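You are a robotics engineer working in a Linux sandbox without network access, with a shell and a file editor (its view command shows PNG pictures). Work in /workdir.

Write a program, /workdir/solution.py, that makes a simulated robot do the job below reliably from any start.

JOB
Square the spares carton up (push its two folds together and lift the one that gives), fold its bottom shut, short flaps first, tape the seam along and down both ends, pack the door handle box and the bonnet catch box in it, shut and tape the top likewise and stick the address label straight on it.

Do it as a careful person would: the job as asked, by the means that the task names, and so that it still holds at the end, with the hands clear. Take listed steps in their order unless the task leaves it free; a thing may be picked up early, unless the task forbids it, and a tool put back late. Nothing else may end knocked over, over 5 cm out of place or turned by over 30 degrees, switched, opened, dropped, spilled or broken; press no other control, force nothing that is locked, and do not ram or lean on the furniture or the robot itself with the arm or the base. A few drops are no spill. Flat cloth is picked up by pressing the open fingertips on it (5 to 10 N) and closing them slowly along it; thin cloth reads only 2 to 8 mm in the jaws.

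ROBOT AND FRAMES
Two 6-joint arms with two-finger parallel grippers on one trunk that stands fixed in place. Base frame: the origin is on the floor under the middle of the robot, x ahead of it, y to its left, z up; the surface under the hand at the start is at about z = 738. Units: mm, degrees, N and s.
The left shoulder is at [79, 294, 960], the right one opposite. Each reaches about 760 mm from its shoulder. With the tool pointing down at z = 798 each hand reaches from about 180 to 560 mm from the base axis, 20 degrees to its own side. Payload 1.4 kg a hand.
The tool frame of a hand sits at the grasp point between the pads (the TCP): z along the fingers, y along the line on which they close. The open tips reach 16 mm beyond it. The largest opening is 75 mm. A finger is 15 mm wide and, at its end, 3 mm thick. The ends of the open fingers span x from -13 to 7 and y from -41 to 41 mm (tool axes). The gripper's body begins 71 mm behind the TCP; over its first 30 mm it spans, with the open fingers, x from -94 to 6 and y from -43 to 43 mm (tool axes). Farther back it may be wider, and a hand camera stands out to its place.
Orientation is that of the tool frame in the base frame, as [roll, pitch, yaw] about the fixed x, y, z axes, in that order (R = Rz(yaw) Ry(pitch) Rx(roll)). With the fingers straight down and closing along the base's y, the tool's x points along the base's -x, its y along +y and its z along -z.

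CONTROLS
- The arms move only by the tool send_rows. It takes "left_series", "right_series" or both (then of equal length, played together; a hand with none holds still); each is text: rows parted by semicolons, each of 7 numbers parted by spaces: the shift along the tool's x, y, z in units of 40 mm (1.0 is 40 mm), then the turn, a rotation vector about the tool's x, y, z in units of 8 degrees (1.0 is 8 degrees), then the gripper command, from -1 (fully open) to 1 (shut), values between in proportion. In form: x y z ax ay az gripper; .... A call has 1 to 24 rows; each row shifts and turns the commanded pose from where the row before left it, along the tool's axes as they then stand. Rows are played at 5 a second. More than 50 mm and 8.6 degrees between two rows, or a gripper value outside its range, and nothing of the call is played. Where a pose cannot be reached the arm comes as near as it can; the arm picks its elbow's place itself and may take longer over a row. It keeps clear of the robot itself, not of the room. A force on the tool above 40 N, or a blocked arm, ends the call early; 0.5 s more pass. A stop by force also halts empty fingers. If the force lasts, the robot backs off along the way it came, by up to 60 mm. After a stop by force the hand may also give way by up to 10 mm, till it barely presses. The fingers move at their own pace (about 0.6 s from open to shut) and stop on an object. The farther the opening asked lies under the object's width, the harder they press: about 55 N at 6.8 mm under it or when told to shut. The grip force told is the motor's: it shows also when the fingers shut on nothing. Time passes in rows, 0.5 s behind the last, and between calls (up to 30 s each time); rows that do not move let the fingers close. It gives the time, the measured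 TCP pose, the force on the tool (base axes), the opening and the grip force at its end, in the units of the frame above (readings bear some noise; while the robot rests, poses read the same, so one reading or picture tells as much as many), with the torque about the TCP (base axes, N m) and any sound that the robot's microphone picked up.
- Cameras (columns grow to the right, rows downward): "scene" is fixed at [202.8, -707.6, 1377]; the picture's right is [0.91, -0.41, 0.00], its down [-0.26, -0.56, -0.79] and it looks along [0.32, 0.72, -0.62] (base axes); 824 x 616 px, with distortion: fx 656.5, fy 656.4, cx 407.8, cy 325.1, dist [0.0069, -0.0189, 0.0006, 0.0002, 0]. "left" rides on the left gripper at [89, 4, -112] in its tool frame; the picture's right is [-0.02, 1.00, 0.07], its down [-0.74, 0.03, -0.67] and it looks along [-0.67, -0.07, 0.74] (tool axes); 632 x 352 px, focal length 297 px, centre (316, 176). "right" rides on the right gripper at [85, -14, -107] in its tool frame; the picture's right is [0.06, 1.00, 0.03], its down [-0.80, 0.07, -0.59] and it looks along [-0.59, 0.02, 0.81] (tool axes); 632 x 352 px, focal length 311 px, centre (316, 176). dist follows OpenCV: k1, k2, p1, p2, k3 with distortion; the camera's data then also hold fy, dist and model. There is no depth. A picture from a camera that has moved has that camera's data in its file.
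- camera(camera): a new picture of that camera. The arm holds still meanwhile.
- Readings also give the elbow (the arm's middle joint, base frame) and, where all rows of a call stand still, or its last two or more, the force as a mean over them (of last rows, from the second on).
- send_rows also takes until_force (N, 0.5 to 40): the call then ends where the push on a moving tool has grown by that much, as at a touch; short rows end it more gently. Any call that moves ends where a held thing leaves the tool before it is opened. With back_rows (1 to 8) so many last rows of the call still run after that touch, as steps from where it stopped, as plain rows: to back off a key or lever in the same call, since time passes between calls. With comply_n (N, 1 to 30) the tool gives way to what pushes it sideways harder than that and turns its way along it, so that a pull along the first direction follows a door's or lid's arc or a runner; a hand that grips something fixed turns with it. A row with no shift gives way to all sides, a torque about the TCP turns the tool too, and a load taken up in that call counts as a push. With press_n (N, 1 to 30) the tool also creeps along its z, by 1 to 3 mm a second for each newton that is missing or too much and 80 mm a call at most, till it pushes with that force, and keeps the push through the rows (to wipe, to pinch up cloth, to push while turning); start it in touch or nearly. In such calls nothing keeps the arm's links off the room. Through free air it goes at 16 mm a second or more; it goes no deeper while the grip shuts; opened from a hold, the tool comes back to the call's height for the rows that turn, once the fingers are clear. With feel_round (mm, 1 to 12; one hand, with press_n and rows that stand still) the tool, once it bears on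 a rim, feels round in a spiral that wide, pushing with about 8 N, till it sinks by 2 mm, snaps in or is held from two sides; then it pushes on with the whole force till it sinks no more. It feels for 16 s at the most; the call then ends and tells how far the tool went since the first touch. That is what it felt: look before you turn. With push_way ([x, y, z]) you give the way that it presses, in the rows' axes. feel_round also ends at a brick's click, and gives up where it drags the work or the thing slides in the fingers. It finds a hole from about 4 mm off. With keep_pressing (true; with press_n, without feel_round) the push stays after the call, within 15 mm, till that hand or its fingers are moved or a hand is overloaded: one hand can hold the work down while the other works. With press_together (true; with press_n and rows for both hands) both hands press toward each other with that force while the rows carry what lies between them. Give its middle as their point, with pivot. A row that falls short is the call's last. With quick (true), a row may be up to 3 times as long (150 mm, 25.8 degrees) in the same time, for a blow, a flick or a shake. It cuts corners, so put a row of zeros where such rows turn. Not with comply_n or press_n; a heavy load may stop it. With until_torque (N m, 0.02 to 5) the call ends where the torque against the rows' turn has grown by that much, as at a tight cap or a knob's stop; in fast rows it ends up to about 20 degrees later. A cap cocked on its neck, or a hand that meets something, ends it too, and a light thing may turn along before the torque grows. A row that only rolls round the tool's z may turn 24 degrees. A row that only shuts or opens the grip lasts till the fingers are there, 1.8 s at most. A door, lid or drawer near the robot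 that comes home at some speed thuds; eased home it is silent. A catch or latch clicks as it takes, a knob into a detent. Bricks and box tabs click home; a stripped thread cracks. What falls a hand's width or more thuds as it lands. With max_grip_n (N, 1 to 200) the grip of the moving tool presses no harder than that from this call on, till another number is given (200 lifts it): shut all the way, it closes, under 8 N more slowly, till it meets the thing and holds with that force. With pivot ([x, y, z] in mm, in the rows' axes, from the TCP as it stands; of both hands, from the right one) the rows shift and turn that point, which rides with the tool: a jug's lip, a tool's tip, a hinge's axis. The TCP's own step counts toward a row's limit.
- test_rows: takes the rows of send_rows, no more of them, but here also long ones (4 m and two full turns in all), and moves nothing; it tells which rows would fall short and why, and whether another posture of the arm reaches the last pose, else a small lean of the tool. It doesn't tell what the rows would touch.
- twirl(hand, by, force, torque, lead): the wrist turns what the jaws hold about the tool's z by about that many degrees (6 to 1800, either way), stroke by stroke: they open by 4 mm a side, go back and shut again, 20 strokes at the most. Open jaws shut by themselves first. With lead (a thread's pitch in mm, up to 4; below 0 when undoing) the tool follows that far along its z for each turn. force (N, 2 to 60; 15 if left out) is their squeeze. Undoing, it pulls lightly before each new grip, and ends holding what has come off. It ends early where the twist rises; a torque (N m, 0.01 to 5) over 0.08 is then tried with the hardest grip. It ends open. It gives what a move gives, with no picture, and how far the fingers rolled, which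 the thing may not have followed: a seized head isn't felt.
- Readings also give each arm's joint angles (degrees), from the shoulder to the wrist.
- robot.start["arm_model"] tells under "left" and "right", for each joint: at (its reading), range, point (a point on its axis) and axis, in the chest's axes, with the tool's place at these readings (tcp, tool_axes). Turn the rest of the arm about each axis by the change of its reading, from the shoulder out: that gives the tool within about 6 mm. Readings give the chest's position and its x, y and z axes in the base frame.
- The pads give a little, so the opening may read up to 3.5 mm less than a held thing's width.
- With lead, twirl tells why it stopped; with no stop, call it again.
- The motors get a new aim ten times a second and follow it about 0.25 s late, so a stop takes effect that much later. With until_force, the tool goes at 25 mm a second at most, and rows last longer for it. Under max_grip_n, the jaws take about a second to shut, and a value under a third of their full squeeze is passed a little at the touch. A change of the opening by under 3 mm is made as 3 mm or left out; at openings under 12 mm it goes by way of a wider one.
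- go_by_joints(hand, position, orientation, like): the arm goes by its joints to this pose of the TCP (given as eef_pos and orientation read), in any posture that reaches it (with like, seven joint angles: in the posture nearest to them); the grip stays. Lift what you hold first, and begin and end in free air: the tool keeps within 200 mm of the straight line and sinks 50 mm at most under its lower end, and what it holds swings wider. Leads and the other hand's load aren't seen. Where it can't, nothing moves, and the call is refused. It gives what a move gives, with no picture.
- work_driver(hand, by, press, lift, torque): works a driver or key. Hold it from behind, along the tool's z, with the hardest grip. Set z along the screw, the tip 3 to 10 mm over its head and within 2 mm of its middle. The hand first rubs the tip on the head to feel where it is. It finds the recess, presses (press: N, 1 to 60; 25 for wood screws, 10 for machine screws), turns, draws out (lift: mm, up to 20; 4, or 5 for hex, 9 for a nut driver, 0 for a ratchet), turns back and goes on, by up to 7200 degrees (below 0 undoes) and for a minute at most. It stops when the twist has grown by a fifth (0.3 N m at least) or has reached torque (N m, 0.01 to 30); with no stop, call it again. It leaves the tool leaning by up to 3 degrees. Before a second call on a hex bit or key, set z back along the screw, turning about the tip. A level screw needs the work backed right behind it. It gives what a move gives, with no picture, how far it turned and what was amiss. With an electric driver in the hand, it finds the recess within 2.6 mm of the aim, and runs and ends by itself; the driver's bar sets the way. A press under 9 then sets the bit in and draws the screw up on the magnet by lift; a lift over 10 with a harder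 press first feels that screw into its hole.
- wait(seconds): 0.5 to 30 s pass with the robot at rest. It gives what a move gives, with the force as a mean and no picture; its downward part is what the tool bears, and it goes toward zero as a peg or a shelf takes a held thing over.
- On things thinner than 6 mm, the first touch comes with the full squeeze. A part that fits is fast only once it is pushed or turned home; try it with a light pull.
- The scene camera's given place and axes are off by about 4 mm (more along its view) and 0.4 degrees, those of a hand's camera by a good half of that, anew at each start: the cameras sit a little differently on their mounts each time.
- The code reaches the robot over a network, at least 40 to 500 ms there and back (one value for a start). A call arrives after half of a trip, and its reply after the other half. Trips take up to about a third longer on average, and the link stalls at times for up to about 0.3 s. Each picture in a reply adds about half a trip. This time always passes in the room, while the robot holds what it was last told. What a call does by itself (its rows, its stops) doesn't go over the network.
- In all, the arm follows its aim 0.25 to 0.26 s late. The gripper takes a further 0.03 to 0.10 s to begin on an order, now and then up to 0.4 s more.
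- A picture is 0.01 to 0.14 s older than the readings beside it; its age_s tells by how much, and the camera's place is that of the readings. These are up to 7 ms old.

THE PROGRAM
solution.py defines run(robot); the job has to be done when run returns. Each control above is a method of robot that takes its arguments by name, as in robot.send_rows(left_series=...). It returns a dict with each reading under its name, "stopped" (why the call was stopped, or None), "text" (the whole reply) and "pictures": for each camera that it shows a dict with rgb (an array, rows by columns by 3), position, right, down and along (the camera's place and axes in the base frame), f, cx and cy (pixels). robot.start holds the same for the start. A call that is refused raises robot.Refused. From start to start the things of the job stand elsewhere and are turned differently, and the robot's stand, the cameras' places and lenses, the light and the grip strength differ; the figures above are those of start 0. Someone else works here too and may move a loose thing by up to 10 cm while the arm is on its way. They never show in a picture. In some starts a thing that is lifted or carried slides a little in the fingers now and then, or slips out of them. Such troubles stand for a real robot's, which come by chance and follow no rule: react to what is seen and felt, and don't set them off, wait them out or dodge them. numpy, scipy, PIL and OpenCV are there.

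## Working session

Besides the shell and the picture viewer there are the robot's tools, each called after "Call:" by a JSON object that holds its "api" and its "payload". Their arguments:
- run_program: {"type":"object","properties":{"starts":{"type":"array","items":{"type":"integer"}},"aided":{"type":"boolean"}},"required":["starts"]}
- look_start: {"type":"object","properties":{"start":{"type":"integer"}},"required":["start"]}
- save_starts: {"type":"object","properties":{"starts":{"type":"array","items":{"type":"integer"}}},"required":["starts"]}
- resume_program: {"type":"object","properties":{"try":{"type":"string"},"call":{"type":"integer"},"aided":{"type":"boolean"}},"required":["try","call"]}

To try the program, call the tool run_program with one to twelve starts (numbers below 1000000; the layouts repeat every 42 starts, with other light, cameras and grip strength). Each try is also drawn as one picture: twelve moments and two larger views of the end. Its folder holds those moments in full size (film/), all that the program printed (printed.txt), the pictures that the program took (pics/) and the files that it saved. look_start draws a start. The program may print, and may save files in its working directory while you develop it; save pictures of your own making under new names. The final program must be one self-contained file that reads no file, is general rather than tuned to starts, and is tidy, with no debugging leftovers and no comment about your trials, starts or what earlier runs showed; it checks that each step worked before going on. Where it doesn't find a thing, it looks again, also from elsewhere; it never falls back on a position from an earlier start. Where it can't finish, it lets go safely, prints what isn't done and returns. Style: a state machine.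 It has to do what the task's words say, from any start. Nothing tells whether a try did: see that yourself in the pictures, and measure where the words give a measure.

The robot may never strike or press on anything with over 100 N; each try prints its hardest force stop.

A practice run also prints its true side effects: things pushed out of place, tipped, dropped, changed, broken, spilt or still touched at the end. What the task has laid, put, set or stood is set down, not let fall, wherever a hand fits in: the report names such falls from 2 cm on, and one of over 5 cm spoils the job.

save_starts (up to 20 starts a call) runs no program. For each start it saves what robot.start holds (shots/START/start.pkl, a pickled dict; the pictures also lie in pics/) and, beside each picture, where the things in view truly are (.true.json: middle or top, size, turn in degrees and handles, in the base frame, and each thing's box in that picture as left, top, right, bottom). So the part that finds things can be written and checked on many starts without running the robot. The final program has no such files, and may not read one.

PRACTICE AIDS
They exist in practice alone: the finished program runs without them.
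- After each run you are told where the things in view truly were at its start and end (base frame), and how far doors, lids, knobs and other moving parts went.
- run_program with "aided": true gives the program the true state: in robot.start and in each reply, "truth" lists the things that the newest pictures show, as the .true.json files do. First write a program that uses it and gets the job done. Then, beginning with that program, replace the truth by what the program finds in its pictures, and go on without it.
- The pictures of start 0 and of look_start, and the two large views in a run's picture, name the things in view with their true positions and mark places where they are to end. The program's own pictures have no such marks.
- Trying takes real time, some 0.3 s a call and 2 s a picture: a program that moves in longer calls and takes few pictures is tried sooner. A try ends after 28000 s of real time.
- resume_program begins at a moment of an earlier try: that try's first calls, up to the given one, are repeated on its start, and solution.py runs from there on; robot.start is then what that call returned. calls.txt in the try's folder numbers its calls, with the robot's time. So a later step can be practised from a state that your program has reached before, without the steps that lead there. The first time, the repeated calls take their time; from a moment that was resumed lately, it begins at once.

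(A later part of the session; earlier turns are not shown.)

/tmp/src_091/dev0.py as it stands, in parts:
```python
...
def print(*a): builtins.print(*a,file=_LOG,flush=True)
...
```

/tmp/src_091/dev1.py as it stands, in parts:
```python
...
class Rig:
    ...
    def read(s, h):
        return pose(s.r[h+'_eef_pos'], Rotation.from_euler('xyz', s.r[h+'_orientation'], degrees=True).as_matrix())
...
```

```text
truly, at the start (base frame, mm): spares carton middle [465.0, -106.0, 736.0], turned -96.0 degrees; door handle box middle [334.0, 94.0, 752.0], turned 86.0 degrees; spares carton inside top [420.0, -102.0, 812.0], turned -96.0 degrees; bonnet catch box middle [388.0, 247.0, 753.0], turned -118.0 degrees; address label middle [568.0, 185.0, 809.0], turned -83.0 degrees; spares carton front bottom flap middle [376.0, -97.0, 736.0], turned to 0.0 degrees (shut 90.0, open 0.0); spares carton left bottom flap middle [383.0, -68.0, 742.0], turned to 0.0 degrees (shut 90.0, open 0.0); spares carton back bottom flap middle [361.0, -246.0, 745.0], turned to 0.0 degrees (shut 90.0, open 0.0); spares carton left wall middle [468.0, -76.0, 742.0], turned to 2.0 degrees (shut 90.0, open 0.0); spares carton back wall middle [450.0, -255.0, 745.0], turned to 178.0 degrees (shut 90.0, open 0.0); spares carton left top flap middle [552.0, -85.0, 742.0], turned to 0.0 degrees (shut 90.0, open 0.0); spares carton front top flap middle [553.0, -115.0, 736.0], turned to 0.0 degrees (shut 90.0, open 0.0); spares carton back top flap middle [538.0, -264.0, 745.0], turned to 0.0 degrees (shut 90.0, open 0.0); label feeder middle [594.0, 188.0, 771.0], turned -83.0 degrees
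truly, at the end (base frame, mm): spares carton middle [472.0, -23.0, 786.0], turned -44.0 degrees; address label middle [441.0, -59.0, 839.0], turned -134.0 degrees; spares carton back top flap middle [397.0, -110.0, 837.0], turned to 90.2 degrees (shut 90.0, open 0.0); spares carton back wall middle [370.0, -138.0, 786.0], turned to 92.3 degrees (shut 90.0, open 0.0); spares carton right top flap middle [470.0, -129.0, 833.0], turned to 90.0 degrees (shut 90.0, open 0.0); spares carton left top flap middle [373.0, -32.0, 832.0], turned to 91.1 degrees (shut 90.0, open 0.0); spares carton left wall middle [344.0, -6.0, 786.0], turned to 87.7 degrees (shut 90.0, open 0.0); spares carton front top flap middle [446.0, -50.0, 837.0], turned to 90.3 degrees (shut 90.0, open 0.0); spares carton right wall middle [498.0, -154.0, 786.0], turned to 87.7 degrees (shut 90.0, open 0.0)
truly, parts that move: spares carton front bottom flap turns from 90 (shut) to 0 (open) degrees: 0 at the start, -0.3 to 90.4 on the way, 90 at the end; spares carton left bottom flap turns from 90 (shut) to 0 (open) degrees: 0 at the start, -14 to 150.7 on the way, 89.7 at the end; spares carton back bottom flap turns from 90 (shut) to 0 (open) degrees: 0 at the start, -18.4 to 90.4 on the way, 90 at the end; spares carton left wall turns from 90 (shut) to 0 (open) degrees: 2 at the start, 2 to 135 on the way, 87.7 at the end; spares carton back wall turns from 90 (shut) to 0 (open) degrees: 178 at the start, 45 to 178 on the way, 92.3 at the end; spares carton left top flap turns from 90 (shut) to 0 (open) degrees: 0 at the start, -14.5 to 150.1 on the way, 91.1 at the end; spares carton front top flap turns from 90 (shut) to 0 (open) degrees: 0 at the start, -20.2 to 90.4 on the way, 90.3 at the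 end; spares carton back top flap turns from 90 (shut) to 0 (open) degrees: 0 at the start, -9.4 to 90.3 on the way, 90.2 at the end
tape: stopped in row 11 (right hand): the held thing left the tool; the commanded pose is now the measured one
tape: stopped in row 17 (right hand): the held thing left the tool; the commanded pose is now the measured one
The carton is packed, taped and labelled.

start 324: the program ran to its end; ended at 1657 s after 851 calls; force stops 0; side effects: none; picture: runs/091_start324/film.png
truly, at the start (base frame, mm): spares carton middle [365.0, -23.0, 737.0], turned -88.0 degrees; door handle box middle [362.0, 138.0, 753.0], turned -166.0 degrees; spares carton inside top [320.0, -24.0, 814.0], turned -88.0 degrees; bonnet catch box middle [337.0, 298.0, 754.0], turned -60.0 degrees; address label middle [538.0, 256.0, 811.0], turned -83.0 degrees; spares carton left bottom flap middle [279.0, 5.0, 744.0], turned to 0.0 degrees (shut 90.0, open 0.0); spares carton front bottom flap middle [276.0, -25.0, 737.0], turned to 0.0 degrees (shut 90.0, open 0.0); label feeder middle [564.0, 259.0, 773.0], turned -83.0 degrees; spares carton back bottom flap middle [281.0, -175.0, 746.0], turned to 0.0 degrees (shut 90.0, open 0.0); spares carton left wall middle [364.0, 8.0, 744.0], turned to 2.0 degrees (shut 90.0, open 0.0); spares carton back wall middle [369.0, -172.0, 746.0], turned to 178.0 degrees (shut 90.0, open 0.0); spares carton right bottom flap middle [285.0, -205.0, 740.0], turned to -0.0 degrees (shut 90.0, open 0.0); spares carton right wall middle [370.0, -203.0, 740.0], turned to 2.0 degrees (shut 90.0, open 0.0); spares carton left top flap middle [449.0, 10.0, 744.0], turned to 0.0 degrees (shut 90.0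, open 0.0); spares carton front top flap middle [454.0, -20.0, 737.0], turned to 0.0 degrees (shut 90.0, open 0.0); spares carton back top flap middle [458.0, -170.0, 746.0], turned to 0.0 degrees (shut 90.0, open 0.0)
truly, at the end (base frame, mm): spares carton middle [466.0, -50.0, 788.0], turned -45.0 degrees; address label middle [437.0, -81.0, 841.0], turned -136.0 degrees; spares carton back top flap middle [388.0, -135.0, 838.0], turned to 90.2 degrees (shut 90.0, open 0.0); spares carton back wall middle [361.0, -162.0, 788.0], turned to 92.5 degrees (shut 90.0, open 0.0); spares carton right top flap middle [461.0, -156.0, 835.0], turned to 90.0 degrees (shut 90.0, open 0.0); spares carton left top flap middle [367.0, -56.0, 835.0], turned to 90.0 degrees (shut 90.0, open 0.0); spares carton left wall middle [339.0, -30.0, 788.0], turned to 87.5 degrees (shut 90.0, open 0.0); spares carton front top flap middle [439.0, -76.0, 838.0], turned to 90.3 degrees (shut 90.0, open 0.0); spares carton right wall middle [489.0, -182.0, 788.0], turned to 87.5 degrees (shut 90.0, open 0.0)
truly, parts that move: spares carton left bottom flap turns from 90 (shut) to 0 (open) degrees: 0 at the start, -15.9 to 149 on the way, 89.7 at the end; spares carton front bottom flap turns from 90 (shut) to 0 (open) degrees: 0 at the start, -12.6 to 90.3 on the way, 90 at the end; spares carton back bottom flap turns from 90 (shut) to 0 (open) degrees: 0 at the start, -20 to 90.3 on the way, 90 at the end; spares carton left wall turns from 90 (shut) to 0 (open) degrees: 2 at the start, 2 to 135 on the way, 87.5 at the end; spares carton back wall turns from 90 (shut) to 0 (open) degrees: 178 at the start, 45 to 178 on the way, 92.5 at the end; spares carton right bottom flap turns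 from 90 (shut) to 0 (open) degrees: -0 at the start, -0 to 144.2 on the way, 89.7 at the end; spares carton right wall turns from 90 (shut) to 0 (open) degrees: 2 at the start, 2 to 135 on the way, 87.5 at the end; spares carton left top flap turns from 90 (shut) to 0 (open) degrees: 0 at the start, -15.4 to 138 on the way, 90 at the end
The carton is packed, taped and labelled.

start 325: the program ran to its end; ended at 1663 s after 835 calls; force stops 0; side effects: none; picture: runs/091_start325/film.png
truly, at the start (base frame, mm): spares carton middle [367.0, -145.0, 746.0], turned -108.0 degrees; door handle box middle [414.0, 86.0, 762.0], turned 167.0 degrees; spares carton inside top [325.0, -131.0, 823.0], turned -108.0 degrees; bonnet catch box middle [492.0, 202.0, 763.0], turned 78.0 degrees; address label middle [615.0, 139.0, 820.0], turned -111.0 degrees; spares carton back wall middle [320.0, -287.0, 756.0], turned to 178.0 degrees (shut 90.0, open 0.0); spares carton left wall middle [377.0, -116.0, 753.0], turned to 2.0 degrees (shut 90.0, open 0.0); spares carton back bottom flap middle [236.0, -259.0, 756.0], turned to 0.0 degrees (shut 90.0, open 0.0); spares carton front bottom flap middle [283.0, -117.0, 746.0], turned to 0.0 degrees (shut 90.0, open 0.0); spares carton right wall middle [311.0, -316.0, 749.0], turned to 2.0 degrees (shut 90.0, open 0.0); spares carton left bottom flap middle [296.0, -90.0, 753.0], turned to 0.0 degrees (shut 90.0, open 0.0); spares carton back top flap middle [404.0, -315.0, 756.0], turned to 0.0 degrees (shut 90.0, open 0.0); spares carton front top flap middle [452.0, -173.0, 746.0], turned to 0.0 degrees (shut 90.0, open 0.0); spares carton left top flap middle [458.0, -143.0, 753.0], turned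 to 0.0 degrees (shut 90.0, open 0.0); spares carton right bottom flap middle [230.0, -289.0, 749.0], turned to -0.0 degrees (shut 90.0, open 0.0); spares carton right top flap middle [391.0, -343.0, 749.0], turned to -0.0 degrees (shut 90.0, open 0.0)
truly, at the end (base frame, mm): spares carton middle [471.0, -45.0, 797.0], turned -46.0 degrees; address label middle [444.0, -72.0, 850.0], turned -134.0 degrees; spares carton back top flap middle [392.0, -129.0, 848.0], turned to 90.2 degrees (shut 90.0, open 0.0); spares carton back wall middle [365.0, -156.0, 797.0], turned to 92.3 degrees (shut 90.0, open 0.0); spares carton right top flap middle [465.0, -150.0, 844.0], turned to 90.0 degrees (shut 90.0, open 0.0); spares carton left top flap middle [371.0, -50.0, 844.0], turned to 90.0 degrees (shut 90.0, open 0.0); spares carton left wall middle [343.0, -24.0, 797.0], turned to 87.7 degrees (shut 90.0, open 0.0); spares carton front top flap middle [444.0, -71.0, 848.0], turned to 90.3 degrees (shut 90.0, open 0.0); spares carton right wall middle [492.0, -177.0, 797.0], turned to 87.7 degrees (shut 90.0, open 0.0); spares carton back bottom flap middle [392.0, -129.0, 746.0], turned to 90.0 degrees (shut 90.0, open 0.0)
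truly, parts that move: spares carton back wall turns from 90 (shut) to 0 (open) degrees: 178 at the start, 45 to 178 on the way, 92.3 at the end; spares carton left wall turns from 90 (shut) to 0 (open) degrees: 2 at the start, 2 to 135 on the way, 87.7 at the end; spares carton back bottom flap turns from 90 (shut) to 0 (open) degrees: 0 at the start, -17.3 to 90.3 on the way, 90 at the end; spares carton front bottom flap turns from 90 (shut) to 0 (open) degrees: 0 at the start, -13.2 to 90.3 on the way, 90 at the end; spares carton right wall turns from 90 (shut) to 0 (open) degrees: 2 at the start, 2 to 135 on the way, 87.7 at the end; spares carton left bottom flap turns from 90 (shut) to 0 (open) degrees: 0 at the start, -15.8 to 149.5 on the way, 89.7 at the end; spares carton back top flap turns from 90 (shut) to 0 (open) degrees: 0 at the start, -9.5 to 90.3 on the way, 90.2 at the end; spares carton front top flap turns from 90 (shut) to 0 (open) degrees: 0 at the start, -19.8 to 90.3 on the way, 90.3 at the end
The carton is packed, taped and labelled.

start 326: the program ran to its end; ended at 1861 s after 887 calls; force stops 0; side effects: none; picture: runs/091_start326/film.png
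truly, at the start (base frame, mm): spares carton middle [393.0, -232.0, 738.0], turned -87.0 degrees; door handle box middle [332.0, 131.0, 755.0], turned 173.0 degrees; spares carton inside top [348.0, -234.0, 815.0], turned -87.0 degrees; bonnet catch box middle [245.0, -16.0, 756.0], turned -163.0 degrees; address label middle [511.0, 152.0, 812.0], turned -60.0 degrees; spares carton left bottom flap middle [306.0, -206.0, 745.0], turned to 0.0 degrees (shut 90.0, open 0.0); spares carton front bottom flap middle [304.0, -237.0, 738.0], turned to 0.0 degrees (shut 90.0, open 0.0); spares carton left wall middle [391.0, -202.0, 745.0], turned to 2.0 degrees (shut 90.0, open 0.0); spares carton left top flap middle [476.0, -198.0, 745.0], turned to 0.0 degrees (shut 90.0, open 0.0); spares carton back bottom flap middle [311.0, -386.0, 748.0], turned to 0.0 degrees (shut 90.0, open 0.0); spares carton front top flap middle [481.0, -228.0, 738.0], turned to 0.0 degrees (shut 90.0, open 0.0); spares carton back wall middle [400.0, -382.0, 748.0], turned to 178.0 degrees (shut 90.0, open 0.0); spares carton right bottom flap middle [317.0, -416.0, 741.0], turned to -0.0 degrees (shut 90.0, open 0.0); label feeder middle [534.0, 165.0, 774.0], turned -60.0 degrees; spares carton right wall middle [402.0, -412.0, 741.0], turned to 2.0 degrees (shut 90.0, open 0.0); spares carton back top flap middle [489.0, -377.0, 748.0], turned to 0.0 degrees (shut 90.0, open 0.0)
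truly, at the end (base frame, mm): spares carton middle [466.0, -84.0, 789.0], turned -45.0 degrees; address label middle [436.0, -109.0, 842.0], turned -134.0 degrees; spares carton back top flap middle [389.0, -170.0, 840.0], turned to 90.2 degrees (shut 90.0, open 0.0); spares carton back wall middle [362.0, -197.0, 789.0], turned to 92.5 degrees (shut 90.0, open 0.0); spares carton left top flap middle [366.0, -91.0, 836.0], turned to 89.9 degrees (shut 90.0, open 0.0); spares carton right top flap middle [461.0, -190.0, 836.0], turned to 89.9 degrees (shut 90.0, open 0.0); spares carton front top flap middle [439.0, -111.0, 840.0], turned to 90.1 degrees (shut 90.0, open 0.0); spares carton left wall middle [338.0, -65.0, 789.0], turned to 87.5 degrees (shut 90.0, open 0.0); spares carton right wall middle [489.0, -216.0, 789.0], turned to 87.5 degrees (shut 90.0, open 0.0)
truly, parts that move: spares carton left bottom flap turns from 90 (shut) to 0 (open) degrees: 0 at the start, -14.7 to 150.2 on the way, 89.7 at the end; spares carton front bottom flap turns from 90 (shut) to 0 (open) degrees: 0 at the start, -15.6 to 90.3 on the way, 90 at the end; spares carton left wall turns from 90 (shut) to 0 (open) degrees: 2 at the start, 2 to 135 on the way, 87.5 at the end; spares carton left top flap turns from 90 (shut) to 0 (open) degrees: 0 at the start, -14.8 to 135.5 on the way, 89.9 at the end; spares carton back bottom flap turns from 90 (shut) to 0 (open) degrees: 0 at the start, -18.9 to 90.3 on the way, 90 at the end; spares carton front top flap turns from 90 (shut) to 0 (open) degrees: 0 at the start, -2.1 to 90.3 on the way, 90.1 at the end; spares carton back wall turns from 90 (shut) to 0 (open) degrees: 178 at the start, 45 to 178 on the way, 92.5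 at the end; spares carton right bottom flap turns from 90 (shut) to 0 (open) degrees: -0 at the start, -0.3 to 144.4 on the way, 89.7 at the end
The carton is packed, taped and labelled.

start 328: the program ran to its end; ended at 1744 s after 903 calls; force stops 0; side effects: none; picture: runs/091_start328/film.png
truly, at the start (base frame, mm): spares carton middle [364.0, -157.0, 740.0], turned -143.0 degrees; door handle box middle [522.0, 183.0, 755.0], turned 47.0 degrees; spares carton inside top [337.0, -121.0, 816.0], turned -143.0 degrees; bonnet catch box middle [598.0, -122.0, 756.0], turned -47.0 degrees; address label middle [628.0, 52.0, 813.0], turned -158.0 degrees; spares carton left wall middle [388.0, -139.0, 746.0], turned to 2.0 degrees (shut 90.0, open 0.0); spares carton left top flap middle [439.0, -206.0, 746.0], turned to 0.0 degrees (shut 90.0, open 0.0); spares carton front top flap middle [417.0, -228.0, 740.0], turned to 0.0 degrees (shut 90.0, open 0.0); spares carton back wall middle [244.0, -247.0, 749.0], turned to 178.0 degrees (shut 90.0, open 0.0); spares carton left bottom flap middle [337.0, -71.0, 746.0], turned to 0.0 degrees (shut 90.0, open 0.0); spares carton front bottom flap middle [310.0, -86.0, 740.0], turned to 0.0 degrees (shut 90.0, open 0.0); spares carton back top flap middle [297.0, -318.0, 749.0], turned to 0.0 degrees (shut 90.0, open 0.0); spares carton back bottom flap middle [191.0, -176.0, 749.0], turned to 0.0 degrees (shut 90.0, open 0.0); leaflet middle [664.0, -312.0, 871.0], turned -135.0 degrees; label feeder middle [638.0, 28.0, 775.0], turned -158.0 degrees; blue tape gun middle [185.0, -528.0, 767.0], turned -35.0 degrees
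truly, at the end (base frame, mm): spares carton middle [512.0, -80.0, 790.0], turned -74.0 degrees; address label middle [473.0, -91.0, 843.0], turned -162.0 degrees; spares carton back top flap middle [403.0, -118.0, 841.0], turned to 90.2 degrees (shut 90.0, open 0.0); spares carton right top flap middle [457.0, -171.0, 837.0], turned to 89.9 degrees (shut 90.0, open 0.0); spares carton back wall middle [367.0, -129.0, 790.0], turned to 92.6 degrees (shut 90.0, open 0.0); blue tape gun middle [195.0, -541.0, 767.0], turned -35.0 degrees; spares carton right wall middle [469.0, -207.0, 790.0], turned to 87.4 degrees (shut 90.0, open 0.0); spares carton front top flap middle [475.0, -91.0, 841.0], turned to 90.3 degrees (shut 90.0, open 0.0); spares carton left top flap middle [422.0, -38.0, 837.0], turned to 90.0 degrees (shut 90.0, open 0.0); spares carton left wall middle [409.0, -2.0, 790.0], turned to 87.4 degrees (shut 90.0, open 0.0)
truly, parts that move: spares carton left wall turns from 90 (shut) to 0 (open) degrees: 2 at the start, 2 to 135 on the way, 87.4 at the end; spares carton left top flap turns from 90 (shut) to 0 (open) degrees: 0 at the start, -15.7 to 149.1 on the way, 90 at the end; spares carton front top flap turns from 90 (shut) to 0 (open) degrees: 0 at the start, -17.7 to 90.3 on the way, 90.3 at the end; spares carton back wall turns from 90 (shut) to 0 (open) degrees: 178 at the start, 45 to 178 on the way, 92.6 at the end; spares carton left bottom flap turns from 90 (shut) to 0 (open) degrees: 0 at the start, -15.5 to 149.3 on the way, 89.7 at the end; spares carton front bottom flap turns from 90 (shut) to 0 (open) degrees: 0 at the start, -16.1 to 90.3 on the way, 90 at the end; spares carton back top flap turns from 90 (shut) to 0 (open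) degrees: 0 at the start, -8.1 to 90.3 on the way, 90.2 at the end; spares carton back bottom flap turns from 90 (shut) to 0 (open) degrees: 0 at the start, -17.2 to 90.3 on the way, 90 at the end
The carton is packed, taped and labelled.

start 329: the program ran to its end; ended at 1767 s after 887 calls; force stops 0; side effects: none; picture: runs/091_start329/film.png
truly, at the start (base frame, mm): spares carton middle [370.0, -164.0, 736.0], turned -93.0 degrees; door handle box middle [392.0, 69.0, 753.0], turned 153.0 degrees; spares carton inside top [325.0, -161.0, 812.0], turned -93.0 degrees; bonnet catch box middle [337.0, 173.0, 754.0], turned 166.0 degrees; address label middle [580.0, 85.0, 809.0], turned -92.0 degrees; spares carton back wall middle [360.0, -313.0, 745.0], turned to 178.0 degrees (shut 90.0, open 0.0); spares carton left wall middle [371.0, -134.0, 742.0], turned to 2.0 degrees (shut 90.0, open 0.0); spares carton back top flap middle [449.0, -319.0, 745.0], turned to 0.0 degrees (shut 90.0, open 0.0); spares carton front top flap middle [458.0, -169.0, 736.0], turned to 0.0 degrees (shut 90.0, open 0.0); spares carton left top flap middle [456.0, -139.0, 742.0], turned to 0.0 degrees (shut 90.0, open 0.0); spares carton right wall middle [359.0, -344.0, 738.0], turned to 2.0 degrees (shut 90.0, open 0.0); spares carton back bottom flap middle [272.0, -308.0, 745.0], turned to 0.0 degrees (shut 90.0, open 0.0); spares carton front bottom flap middle [281.0, -158.0, 736.0], turned to 0.0 degrees (shut 90.0, open 0.0); spares carton left bottom flap middle [287.0, -128.0, 742.0], turned to 0.0 degrees (shut 90.0, open 0.0); spares carton right top flap middle [443.0, -348.0, 738.0], turned to -0.0 degrees (shut 90.0, open 0.0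); spares carton right bottom flap middle [274.0, -338.0, 738.0], turned to -0.0 degrees (shut 90.0, open 0.0)
truly, at the end (base frame, mm): spares carton middle [476.0, -41.0, 786.0], turned -45.0 degrees; address label middle [444.0, -69.0, 839.0], turned -134.0 degrees; spares carton back top flap middle [399.0, -127.0, 837.0], turned to 90.2 degrees (shut 90.0, open 0.0); spares carton back wall middle [372.0, -154.0, 786.0], turned to 92.5 degrees (shut 90.0, open 0.0); spares carton right top flap middle [471.0, -147.0, 833.0], turned to 90.0 degrees (shut 90.0, open 0.0); spares carton left top flap middle [376.0, -48.0, 833.0], turned to 90.0 degrees (shut 90.0, open 0.0); spares carton front top flap middle [449.0, -68.0, 837.0], turned to 90.3 degrees (shut 90.0, open 0.0); spares carton left wall middle [348.0, -22.0, 786.0], turned to 87.5 degrees (shut 90.0, open 0.0); spares carton right wall middle [499.0, -173.0, 786.0], turned to 87.5 degrees (shut 90.0, open 0.0); blue tape gun middle [345.0, -598.0, 763.0], turned 10.0 degrees
truly, parts that move: spares carton back wall turns from 90 (shut) to 0 (open) degrees: 178 at the start, 45 to 178 on the way, 92.5 at the end; spares carton left wall turns from 90 (shut) to 0 (open) degrees: 2 at the start, 2 to 135 on the way, 87.5 at the end; spares carton back top flap turns from 90 (shut) to 0 (open) degrees: 0 at the start, -6.6 to 90.3 on the way, 90.2 at the end; spares carton front top flap turns from 90 (shut) to 0 (open) degrees: 0 at the start, -1.9 to 90.3 on the way, 90.3 at the end; spares carton left top flap turns from 90 (shut) to 0 (open) degrees: 0 at the start, -15.7 to 135.1 on the way, 90 at the end; spares carton right wall turns from 90 (shut) to 0 (open) degrees: 2 at the start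, 2 to 135 on the way, 87.5 at the end; spares carton back bottom flap turns from 90 (shut) to 0 (open) degrees: 0 at the start, -18.8 to 90.3 on the way, 90 at the end; spares carton front bottom flap turns from 90 (shut) to 0 (open) degrees: 0 at the start, -14.9 to 90.3 on the way, 90 at the end
The carton is packed, taped and labelled.
```

```bash
cd /workdir; cp /tmp/final_091.py /workdir/final_091.py.txt; ls runs/091_start316 | head; grep -n -i "force\|stop" runs/091_start316/calls.txt | head -5 | cut -c1-250; sed -n 1,3p runs/091_start316/calls.txt | cut -c1-200
```

```text
calls.txt
film
film.png
pics
printed.txt
solution.py
1 2.2 s send_rows
2 4.3 s send_rows
3 5.4 s wait
```

View /workdir/runs/091_start316/film.png

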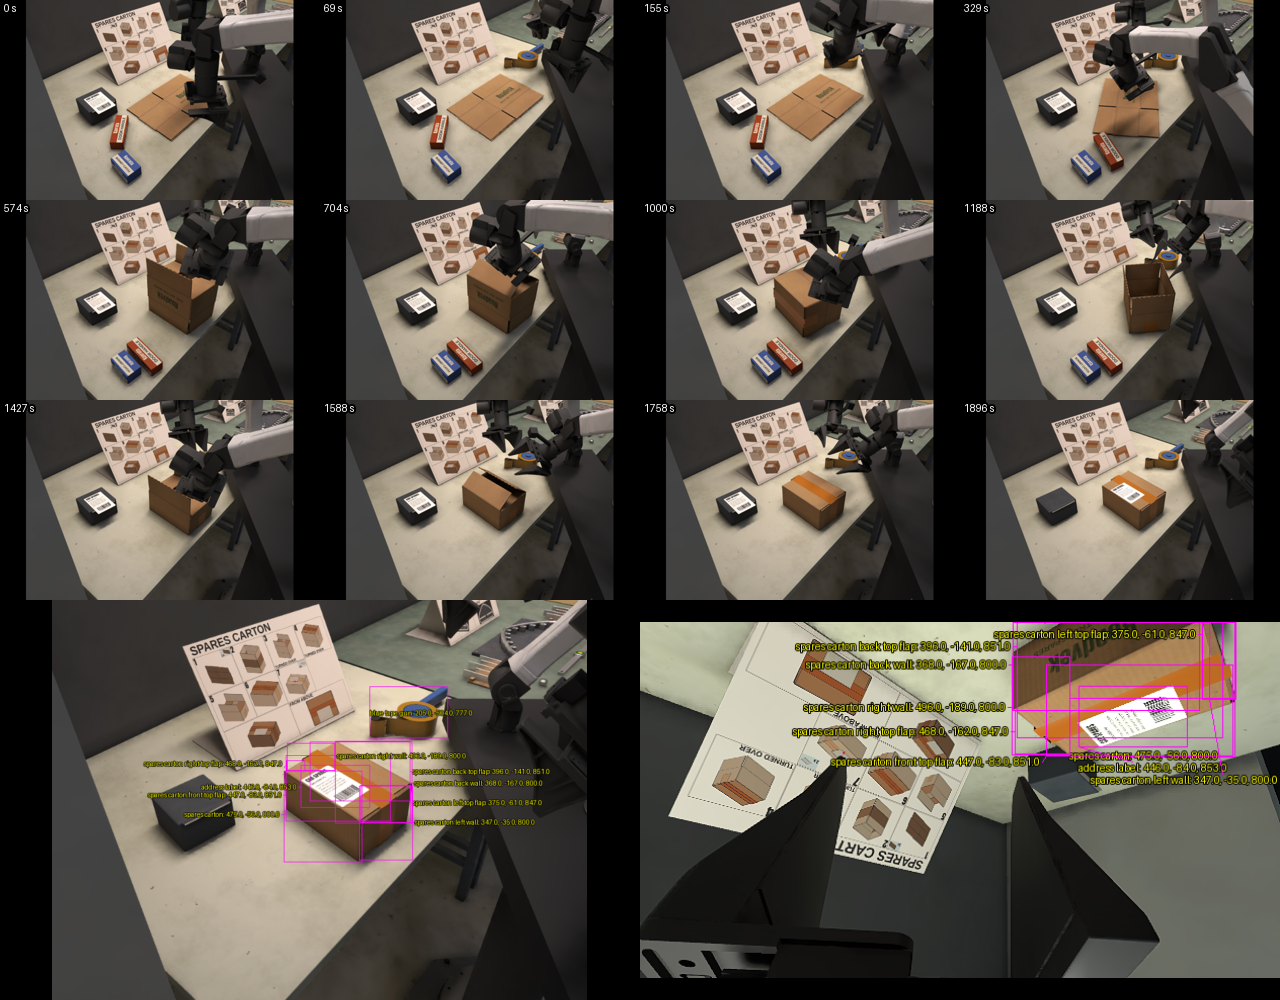

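```bash
cd /workdir && md5sum solution.py final_091.py.txt && ls runs | tail -30 && ls runs/091_start314* runs/091_start314*/film | head -60
```

```text
7a3fbeb5a7cb06750e68b09868455dfa  solution.py
7a3fbeb5a7cb06750e68b09868455dfa  final_091.py.txt
087_start233
087_start239
087_start243
087_start246
088_start220
089_start217
090_start252
090_start254
090_start256
090_start258
090_start260
090_start261
090_start263
090_start265
090_start267
090_start268
090_start269
090_start270
091_start314
091_start316
091_start318
091_start319
091_start320
091_start321
091_start322
091_start324
091_start325
091_start326
091_start328
091_start329
runs/091_start314:
calls.txt
film
film.png
pics
printed.txt
solution.py

runs/091_start314/film:
00_0s.png
01_66s.png
02_125s.png
03_285s.png
04_487s.png
05_621s.png
06_798s.png
07_920s.png
08_1118s.png
09_1356s.png
10_1491s.png
11_1646s.png
```

View /workdir/runs/091_start314/film.png

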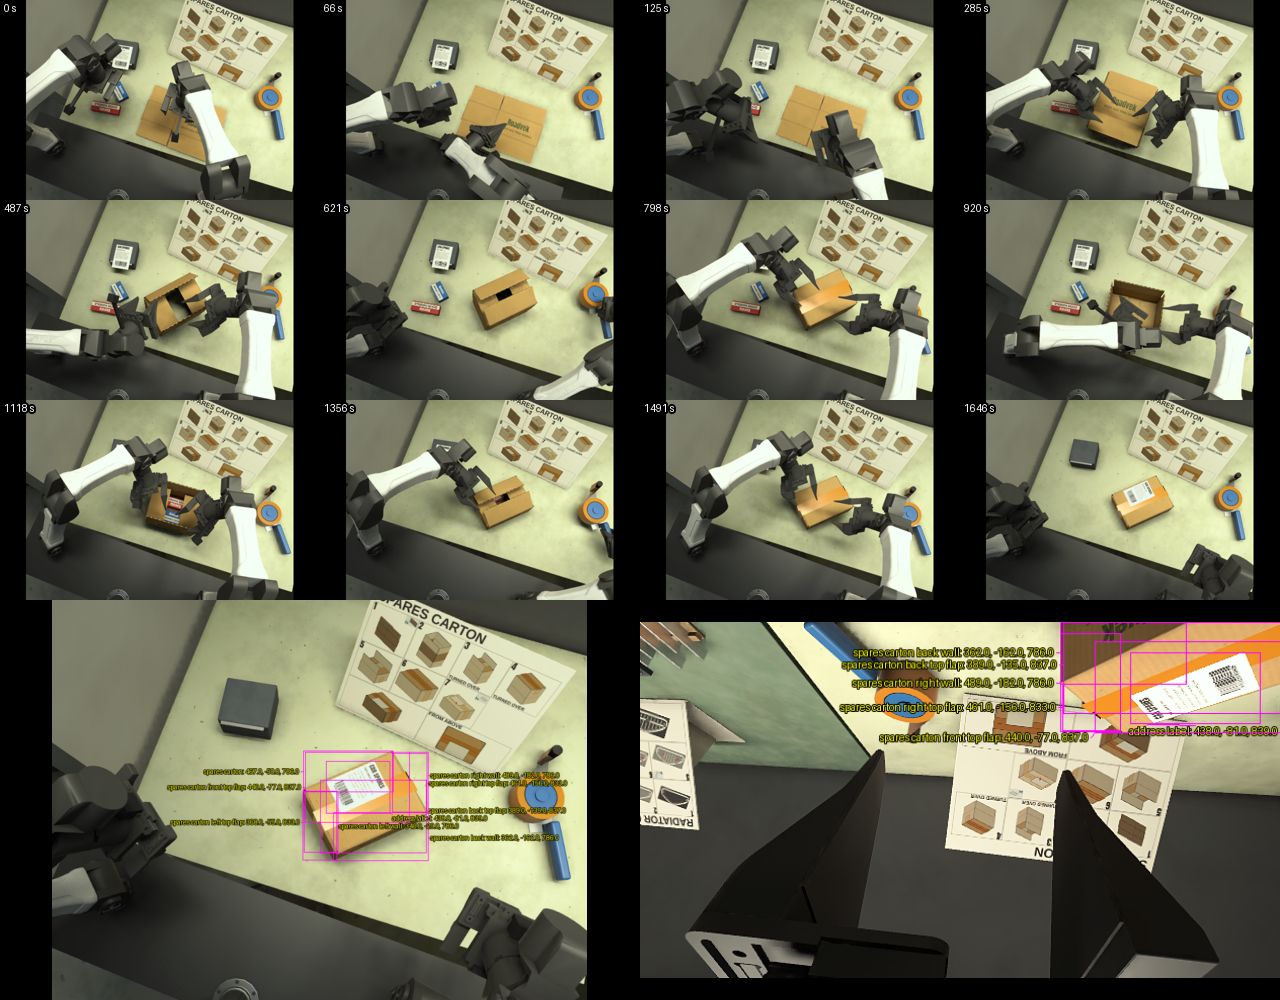

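```bash
cd /workdir && for d in runs/091_start*; do echo $d; cat $d/printed.txt; ls $d/pics | grep -c png; tail -1 $d/calls.txt | cut -c1-120; done; python3 -c "
from PIL import Image
print(Image.open('runs/091_start314/film.png').size, Image.open('runs/091_start314/film/11_1646s.png').size)"; ls runs/091_start314/pics | tail -20
```

```text
runs/091_start314
The carton is packed, taped and labelled.
138
828 1646.2 s send_rows
runs/091_start316
pack: stopped in row 2 (left hand): the force on the tool passed its limit at 42 N (the readings are from after the stop); the commanded pose is now the measured one
stand_up: the flap is not in the jaws
The carton is packed, taped and labelled.
161
956 1896.3 s send_rows
runs/091_start318
The carton is packed, taped and labelled.
165
1009 2031.2 s send_rows
runs/091_start319
The carton is packed, taped and labelled.
162
972 2021.4 s send_rows
runs/091_start320
pack: stopped in row 3 (right hand): the held thing left the tool; the commanded pose is now the measured one
pack: stopped in row 7 (right hand): the held thing left the tool; the commanded pose is now the measured one
The carton is packed, taped and labelled.
167
952 2016.2 s send_rows
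runs/091_start321
tape: the tape gun has shifted in the jaws
The carton is packed, taped and labelled.
162
978 2165.1 s send_rows
runs/091_start322
tape: stopped in row 11 (right hand): the held thing left the tool; the commanded pose is now the measured one
tape: stopped in row 17 (right hand): the held thing left the tool; the commanded pose is now the measured one
The carton is packed, taped and labelled.
195
1130 2432.8 s send_rows
runs/091_start324
The carton is packed, taped and labelled.
140
851 1657.2 s send_rows
runs/091_start325
The carton is packed, taped and labelled.
143
835 1663.1 s send_rows
runs/091_start326
The carton is packed, taped and labelled.
147
887 1860.5 s send_rows
runs/091_start328
The carton is packed, taped and labelled.
151
903 1743.5 s send_rows
runs/091_start329
The carton is packed, taped and labelled.
151
887 1767.5 s send_rows
(1280, 1000) (640, 400)
801_left.json
801_left.png
804_right.json
804_right.png
807_left.json
807_left.png
812_left.json
812_left.png
847_left.json
847_left.png
851_right.json
851_right.png
853_scene.json
853_scene.png
857_right.json
857_right.png
863_right.json
863_right.png
878_right.json
878_right.png
```

```bash
cd /workdir && for d in runs/091_start314 runs/091_start316; do ls $d/pics | grep scene.png | sort -n | tr '\n' ' '; echo; done; sed -n 1,5p runs/091_start314/calls.txt; cat tools/snap.py | head -80; grep -n "def \|^class " src/job.py | head -150
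```

```text
000_scene.png 007_scene.png 180_scene.png 205_scene.png 227_scene.png 265_scene.png 283_scene.png 304_scene.png 334_scene.png 352_scene.png 396_scene.png 468_scene.png 492_scene.png 510_scene.png 529_scene.png 559_scene.png 589_scene.png 624_scene.png 641_scene.png 661_scene.png 690_scene.png 707_scene.png 728_scene.png 798_scene.png 853_scene.png 
000_scene.png 007_scene.png 227_scene.png 246_scene.png 254_scene.png 278_scene.png 298_scene.png 316_scene.png 353_scene.png 371_scene.png 393_scene.png 423_scene.png 441_scene.png 460_scene.png 532_scene.png 560_scene.png 579_scene.png 607_scene.png 643_scene.png 662_scene.png 680_scene.png 709_scene.png 738_scene.png 773_scene.png 790_scene.png 811_scene.png 838_scene.png 855_scene.png 874_scene.png 944_scene.png 1002_scene.png 
1 2.4 s send_rows
2 4.4 s send_rows
3 5.5 s wait
4 5.6 s camera
5 5.8 s camera
"""J=job('059',k): the Job of a snapshot (k=None: end), offline"""
import sys,pickle,glob,os,time
exec(open('/workdir/tools/off.py').read())
for _n in ('ways','job'): exec(compile(open('/workdir/src/%s.py'%_n).read(),'/workdir/src/%s.py'%_n,'exec'))
_h=open('/workdir/src/hooks.py').read(); exec(_h[_h.index('def _thaw'):_h.index('class _Rec')])
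def job(d,k=None):
    L=pickle.load(open(rundir(d)+'/log.pkl','rb')); return _thaw(L['end'] if k is None else L['snaps'][k][2],None,{})
def why(J,hand,T,blocks,opening=0,held=()):
    q,m=J.arms[hand].solve(T); b=arm_balls(hand,q,opening,held); g=np.array([gaps_to_blocks(b,[k]) for k in blocks+TRUNK])[:,1:-4]; i,j=np.unravel_index(g.argmin(),g.shape)
    return 'q %s margin %.0f gap %.0f block %d/%d ball %d'%(q.round(),m,g.min(),i,len(blocks),j+1)
def trace(d,k,t0,t1,frame='frame',least=0):
    """tips in the carton frame of snapshot k, with true wall/flap angles"""
    J=job(d,k); L=pickle.load(open(rundir(d)+'/log.pkl','rb')); C=getattr(J.carton,frame) if isinstance(frame,str) else frame
    for n,kw,r in L['calls']:
        H=[h for h in HANDS if h+'_series' in kw]
        if t0<=r.get('clock',0)<=t1 and H and max(np.linalg.norm(r[h+'_force']) for h in H)>least:
            for h in H: J.arms[h].read(r)
            print(r['clock'],*['%s%d %s F%s'%(h[0],kw[h+'_series'].count(';')+1,apply(inv(C)@J.arms[h].place,J.arms[h].point).round().astype(int),(vec(*r[h+'_force'])@C[:3,:3]).round().astype(int)) for h in H],' '.join('%s%.0f'%(''.join(w[0] for w in t['name'].split()[2:4]),t['now']) for t in r.get('truth') or [] if 'now' in t and abs(t['now'])>2 and 'back wall' not in t['name'] and 'right wall' not in t['name'] and not (J.carton.lower and 'bottom' in t['name'])),r.get('heard') or '',tipped(r,C))
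def grid(ims,cols=3,w=421):
    ims=[cv2.resize(i,(w,w*352//632),interpolation=cv2.INTER_AREA) for i in ims]; ims+=[0*ims[0]]*(-len(ims)%cols)
    cv2.imwrite('/workdir/v/a.png',np.vstack([np.hstack(ims[i:i+cols]) for i in range(0,len(ims),cols)]))
def seen(d,nos,things=()): return [draw(v,things) for v in developed(d+'$',nos)[1].values()]
np.set_printoptions(precision=1,suppress=True,linewidth=170)
def tipped(r,C):
    for t in r.get('truth') or []:
        if t['name'].endswith(' wall'):
            w=-unit(t['axis'])@C[:3,:3]; return 'T%s'%np.degrees(np.arcsin(w[:2]*np.sign(w[2]))).round().astype(int) if .5<abs(w[2])<.9993 else ''
    return ''
def spans(state,pat='06[1-9]*'):
    for d in sorted(glob.glob('/workdir/runs/'+pat)):
        try: S=pickle.load(open(d+'/log.pkl','rb'))['snaps']
        except Exception: continue
        for k,s in enumerate(S[:-1]):
            if s[0]==state: yield d.split('/')[-1]+'$',k,s[1],S[k+1][1]
def best(J,hand,make,options,room,show=True,**k):
    O=list(itertools.product(*options)); W=np.array([poses_of(make(*o)) for o in O]); r=J.rig.rate(hand,W,room,**k); o=r.argmax()
    each=[J.rig.rate(hand,T[None,None],room,**k)[0] for T in W[o]]; i=int(np.argmin(each))
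    if show: print(hand,O[o],'room %.0f at %d:'%(r[o],i),why(J,hand,W[o][i],room,k.get('opening',0)))
    return W[o]
def cmds(d,k,h):
    L=pickle.load(open(rundir(d)+'/log.pkl','rb')); J=job(d,k); T=J.arms[h].command; t0=L['snaps'][k][1]
    for n,kw,r in L['calls']:
        if r.get('clock',0)>t0+.01 and n=='go_by_joints' and kw['hand']==h: T=pose(kw['position'],Rotation.from_euler('xyz',kw['orientation'],degrees=True).as_matrix())
        if r.get('clock',0)>t0+.01 and h+'_series' in kw:
            for row in kw[h+'_series'].split(';'):
                v=np.array(row.split(),float); T=T@pose(v[:3]*40,from_rotvec(v[3:6]*8))
            J.arms[h].read(r); yield r,T,J.arms[h].reading
def history(d,word):
    L=pickle.load(open(rundir(d)+'/log.pkl','rb')); last={}
    for n,kw,r in L['calls']:
        for t in r.get('truth') or []:
            if word in t['name']:
                p=np.array(t['centre'] if 'centre' in t else t['center'])
                if t['name'] not in last or np.linalg.norm(p-last[t['name']])>3: last[t['name']]=p; print(r['clock'],t['name'],p.round(),t.get('turn'),[h for h in HANDS if h+'_series' in kw])
20:def spread_out(postures, count):
34:def room_for(points, frames, blocks):
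39:def effort(start, goals):
45:def first_good(choices, merit, enough):
55:def nearer_hand(thing):
59:def clear_of(at):
64:def from_above(frames, grips):
70:class Worker:
73:    def __init__(self, robot):
82:    def things(self, *but):
88:    def blocks(self, *but):
91:    def room(self, *but):
94:    def rest(self, hand):
97:    def travel(self, hand, goal):
107:    def plan(self, hand, make, options, but=(), **demands):
111:    def best_room(self, hand, make, options, blocks, opening=0, other=None):
116:    def plan_both(self, make, options, cost, thing=None, hands=HANDS):
125:    def begin(self, ways, **openings):
136:    def along(self, ways, first, last, step=8):
139:    def look_over(self, thing, hands, attempt=0):
150:    def find_in(self, views, thing, reach=170):
156:    def scan(self, hand):
166:    def locate(self, thing, hands=HANDS):
176:    def find_any_way(self, views, thing, reach):
183:    def locate_either_way(self):
187:    def locate_fallen(self, thing):
199:    def pick(self, hand, thing, grip, views, squeeze=None):
222:    def put_down(self, hand, goal):
239:    def grip_room(self, hand, thing, frames, grips):
245:    def carry(self, thing, hands, grips, goals, views, least=-3):
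266:    def drag(self, thing, tracks, **presses):
275:    def draw_nearer(self, thing, grips, hands=HANDS):
294:    def park(self, box, zones, packer):
313:    def gun_sweep(self, top, grip):
319:    def stand_for(self, work, movable=()):
321:        def room(frame):
341:    def room_to_slide(self, goal):
345:    def slide(self, goal):
363:    def crease(self):
365:        def make(hand, *option):
378:    def gun_places(self, ways, zones=()):
388:    def room_at_gun(self, frames, ways):
392:    def move_gun(self, places, views):
400:    def flip_gun(self, views):
427:    def back_off(self):
453:def box_grips(box, pitches=(6, 0, 12), places=(0,), rolls=(0,)):
469:class Job(Worker):
472:    def __init__(self, robot):
480:    def end(self):
483:    def come_home(self):
491:    def look_around(self):
493:        def keep(views):
516:    def survey(self):
518:        def find(thing, views, **steps):
543:    def note_gun(self):
549:    def squares_at(self, frame, margin, movable):
560:    def path_to_square(self, movable, margin):
575:    def lay_out(self):
608:    def draw_flat(self, path):
620:    def square(self):
644:    def stand_up(self):
646:        def room(frame):
675:    def fold_short(self):
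702:    def fold_long(self):
730:    def take_gun(self):
743:    def fetch_gun(self):
760:    def sight_roller(self):
769:    def tape(self):
773:        def stations(path):
817:    def check_tape(self):
835:    def turn(self):
848:    def feels_shut(self):
860:    def check_turn(self):
873:    def free_stands(self, xs, ys, yaws):
882:    def carton_at(self, frame):
889:    def room_to_pack(self, frame, hand):
899:    def arrange(self):
914:    def pack(self):
940:    def check_pack(self):
952:    def sweep(self):
963:    def label_way(self, side, pitch, slant):
967:    def label_room(self):
970:    def make_way(self):
972:        def merit(frame):
982:    def peel(self):
1003:    def label(self):
1024:    def check_label(self):
1038:    def clear(self):
1050:    def recover(self):
1070:    def give_up(self):
1075:    def run(self):
1090:    def step(self, state):
1094:def run(robot):
```

```bash
cd /workdir && mkdir -p v && cat > tools/sheet091.py <<'EOF'
import sys,glob,cv2,numpy as np,re
def scenes(d): return sorted(glob.glob(d+'/pics/*_scene.png'),key=lambda p:int(re.findall(r'(\d+)_scene',p)[0]))
def tag(im,t):
    im=im.copy(); cv2.putText(im,t,(3,14),0,.5,(0,0,0),3); cv2.putText(im,t,(3,14),0,.5,(255,255,255),1); return im
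def sheet(ims,cols,out='/workdir/v/a.png'):
    ims=ims+[0*ims[0]]*(-len(ims)%cols)
    cv2.imwrite(out,np.vstack([np.hstack(ims[i:i+cols]) for i in range(0,len(ims),cols)]))
EOF
python3 - <<'EOF'
exec(open('/workdir/tools/sheet091.py').read())
ims=[]
for d in sorted(glob.glob('/workdir/runs/091_start*')):
    im=cv2.imread(sorted(glob.glob(d+'/film/*.png'))[-1])
    ims.append(tag(cv2.resize(im[20:380,160:600],(396,324),interpolation=cv2.INTER_AREA),d[-3:]))
sheet(ims,4)
ims=[]
for p in scenes('/workdir/runs/091_start316')[12:24]:
    im=cv2.imread(p); ims.append(tag(cv2.resize(im[60:540,180:820],(400,300),interpolation=cv2.INTER_AREA),p.split('/')[-1]))
sheet(ims,4,'/workdir/v/b.png')
EOF
```

```text
(no output)
```

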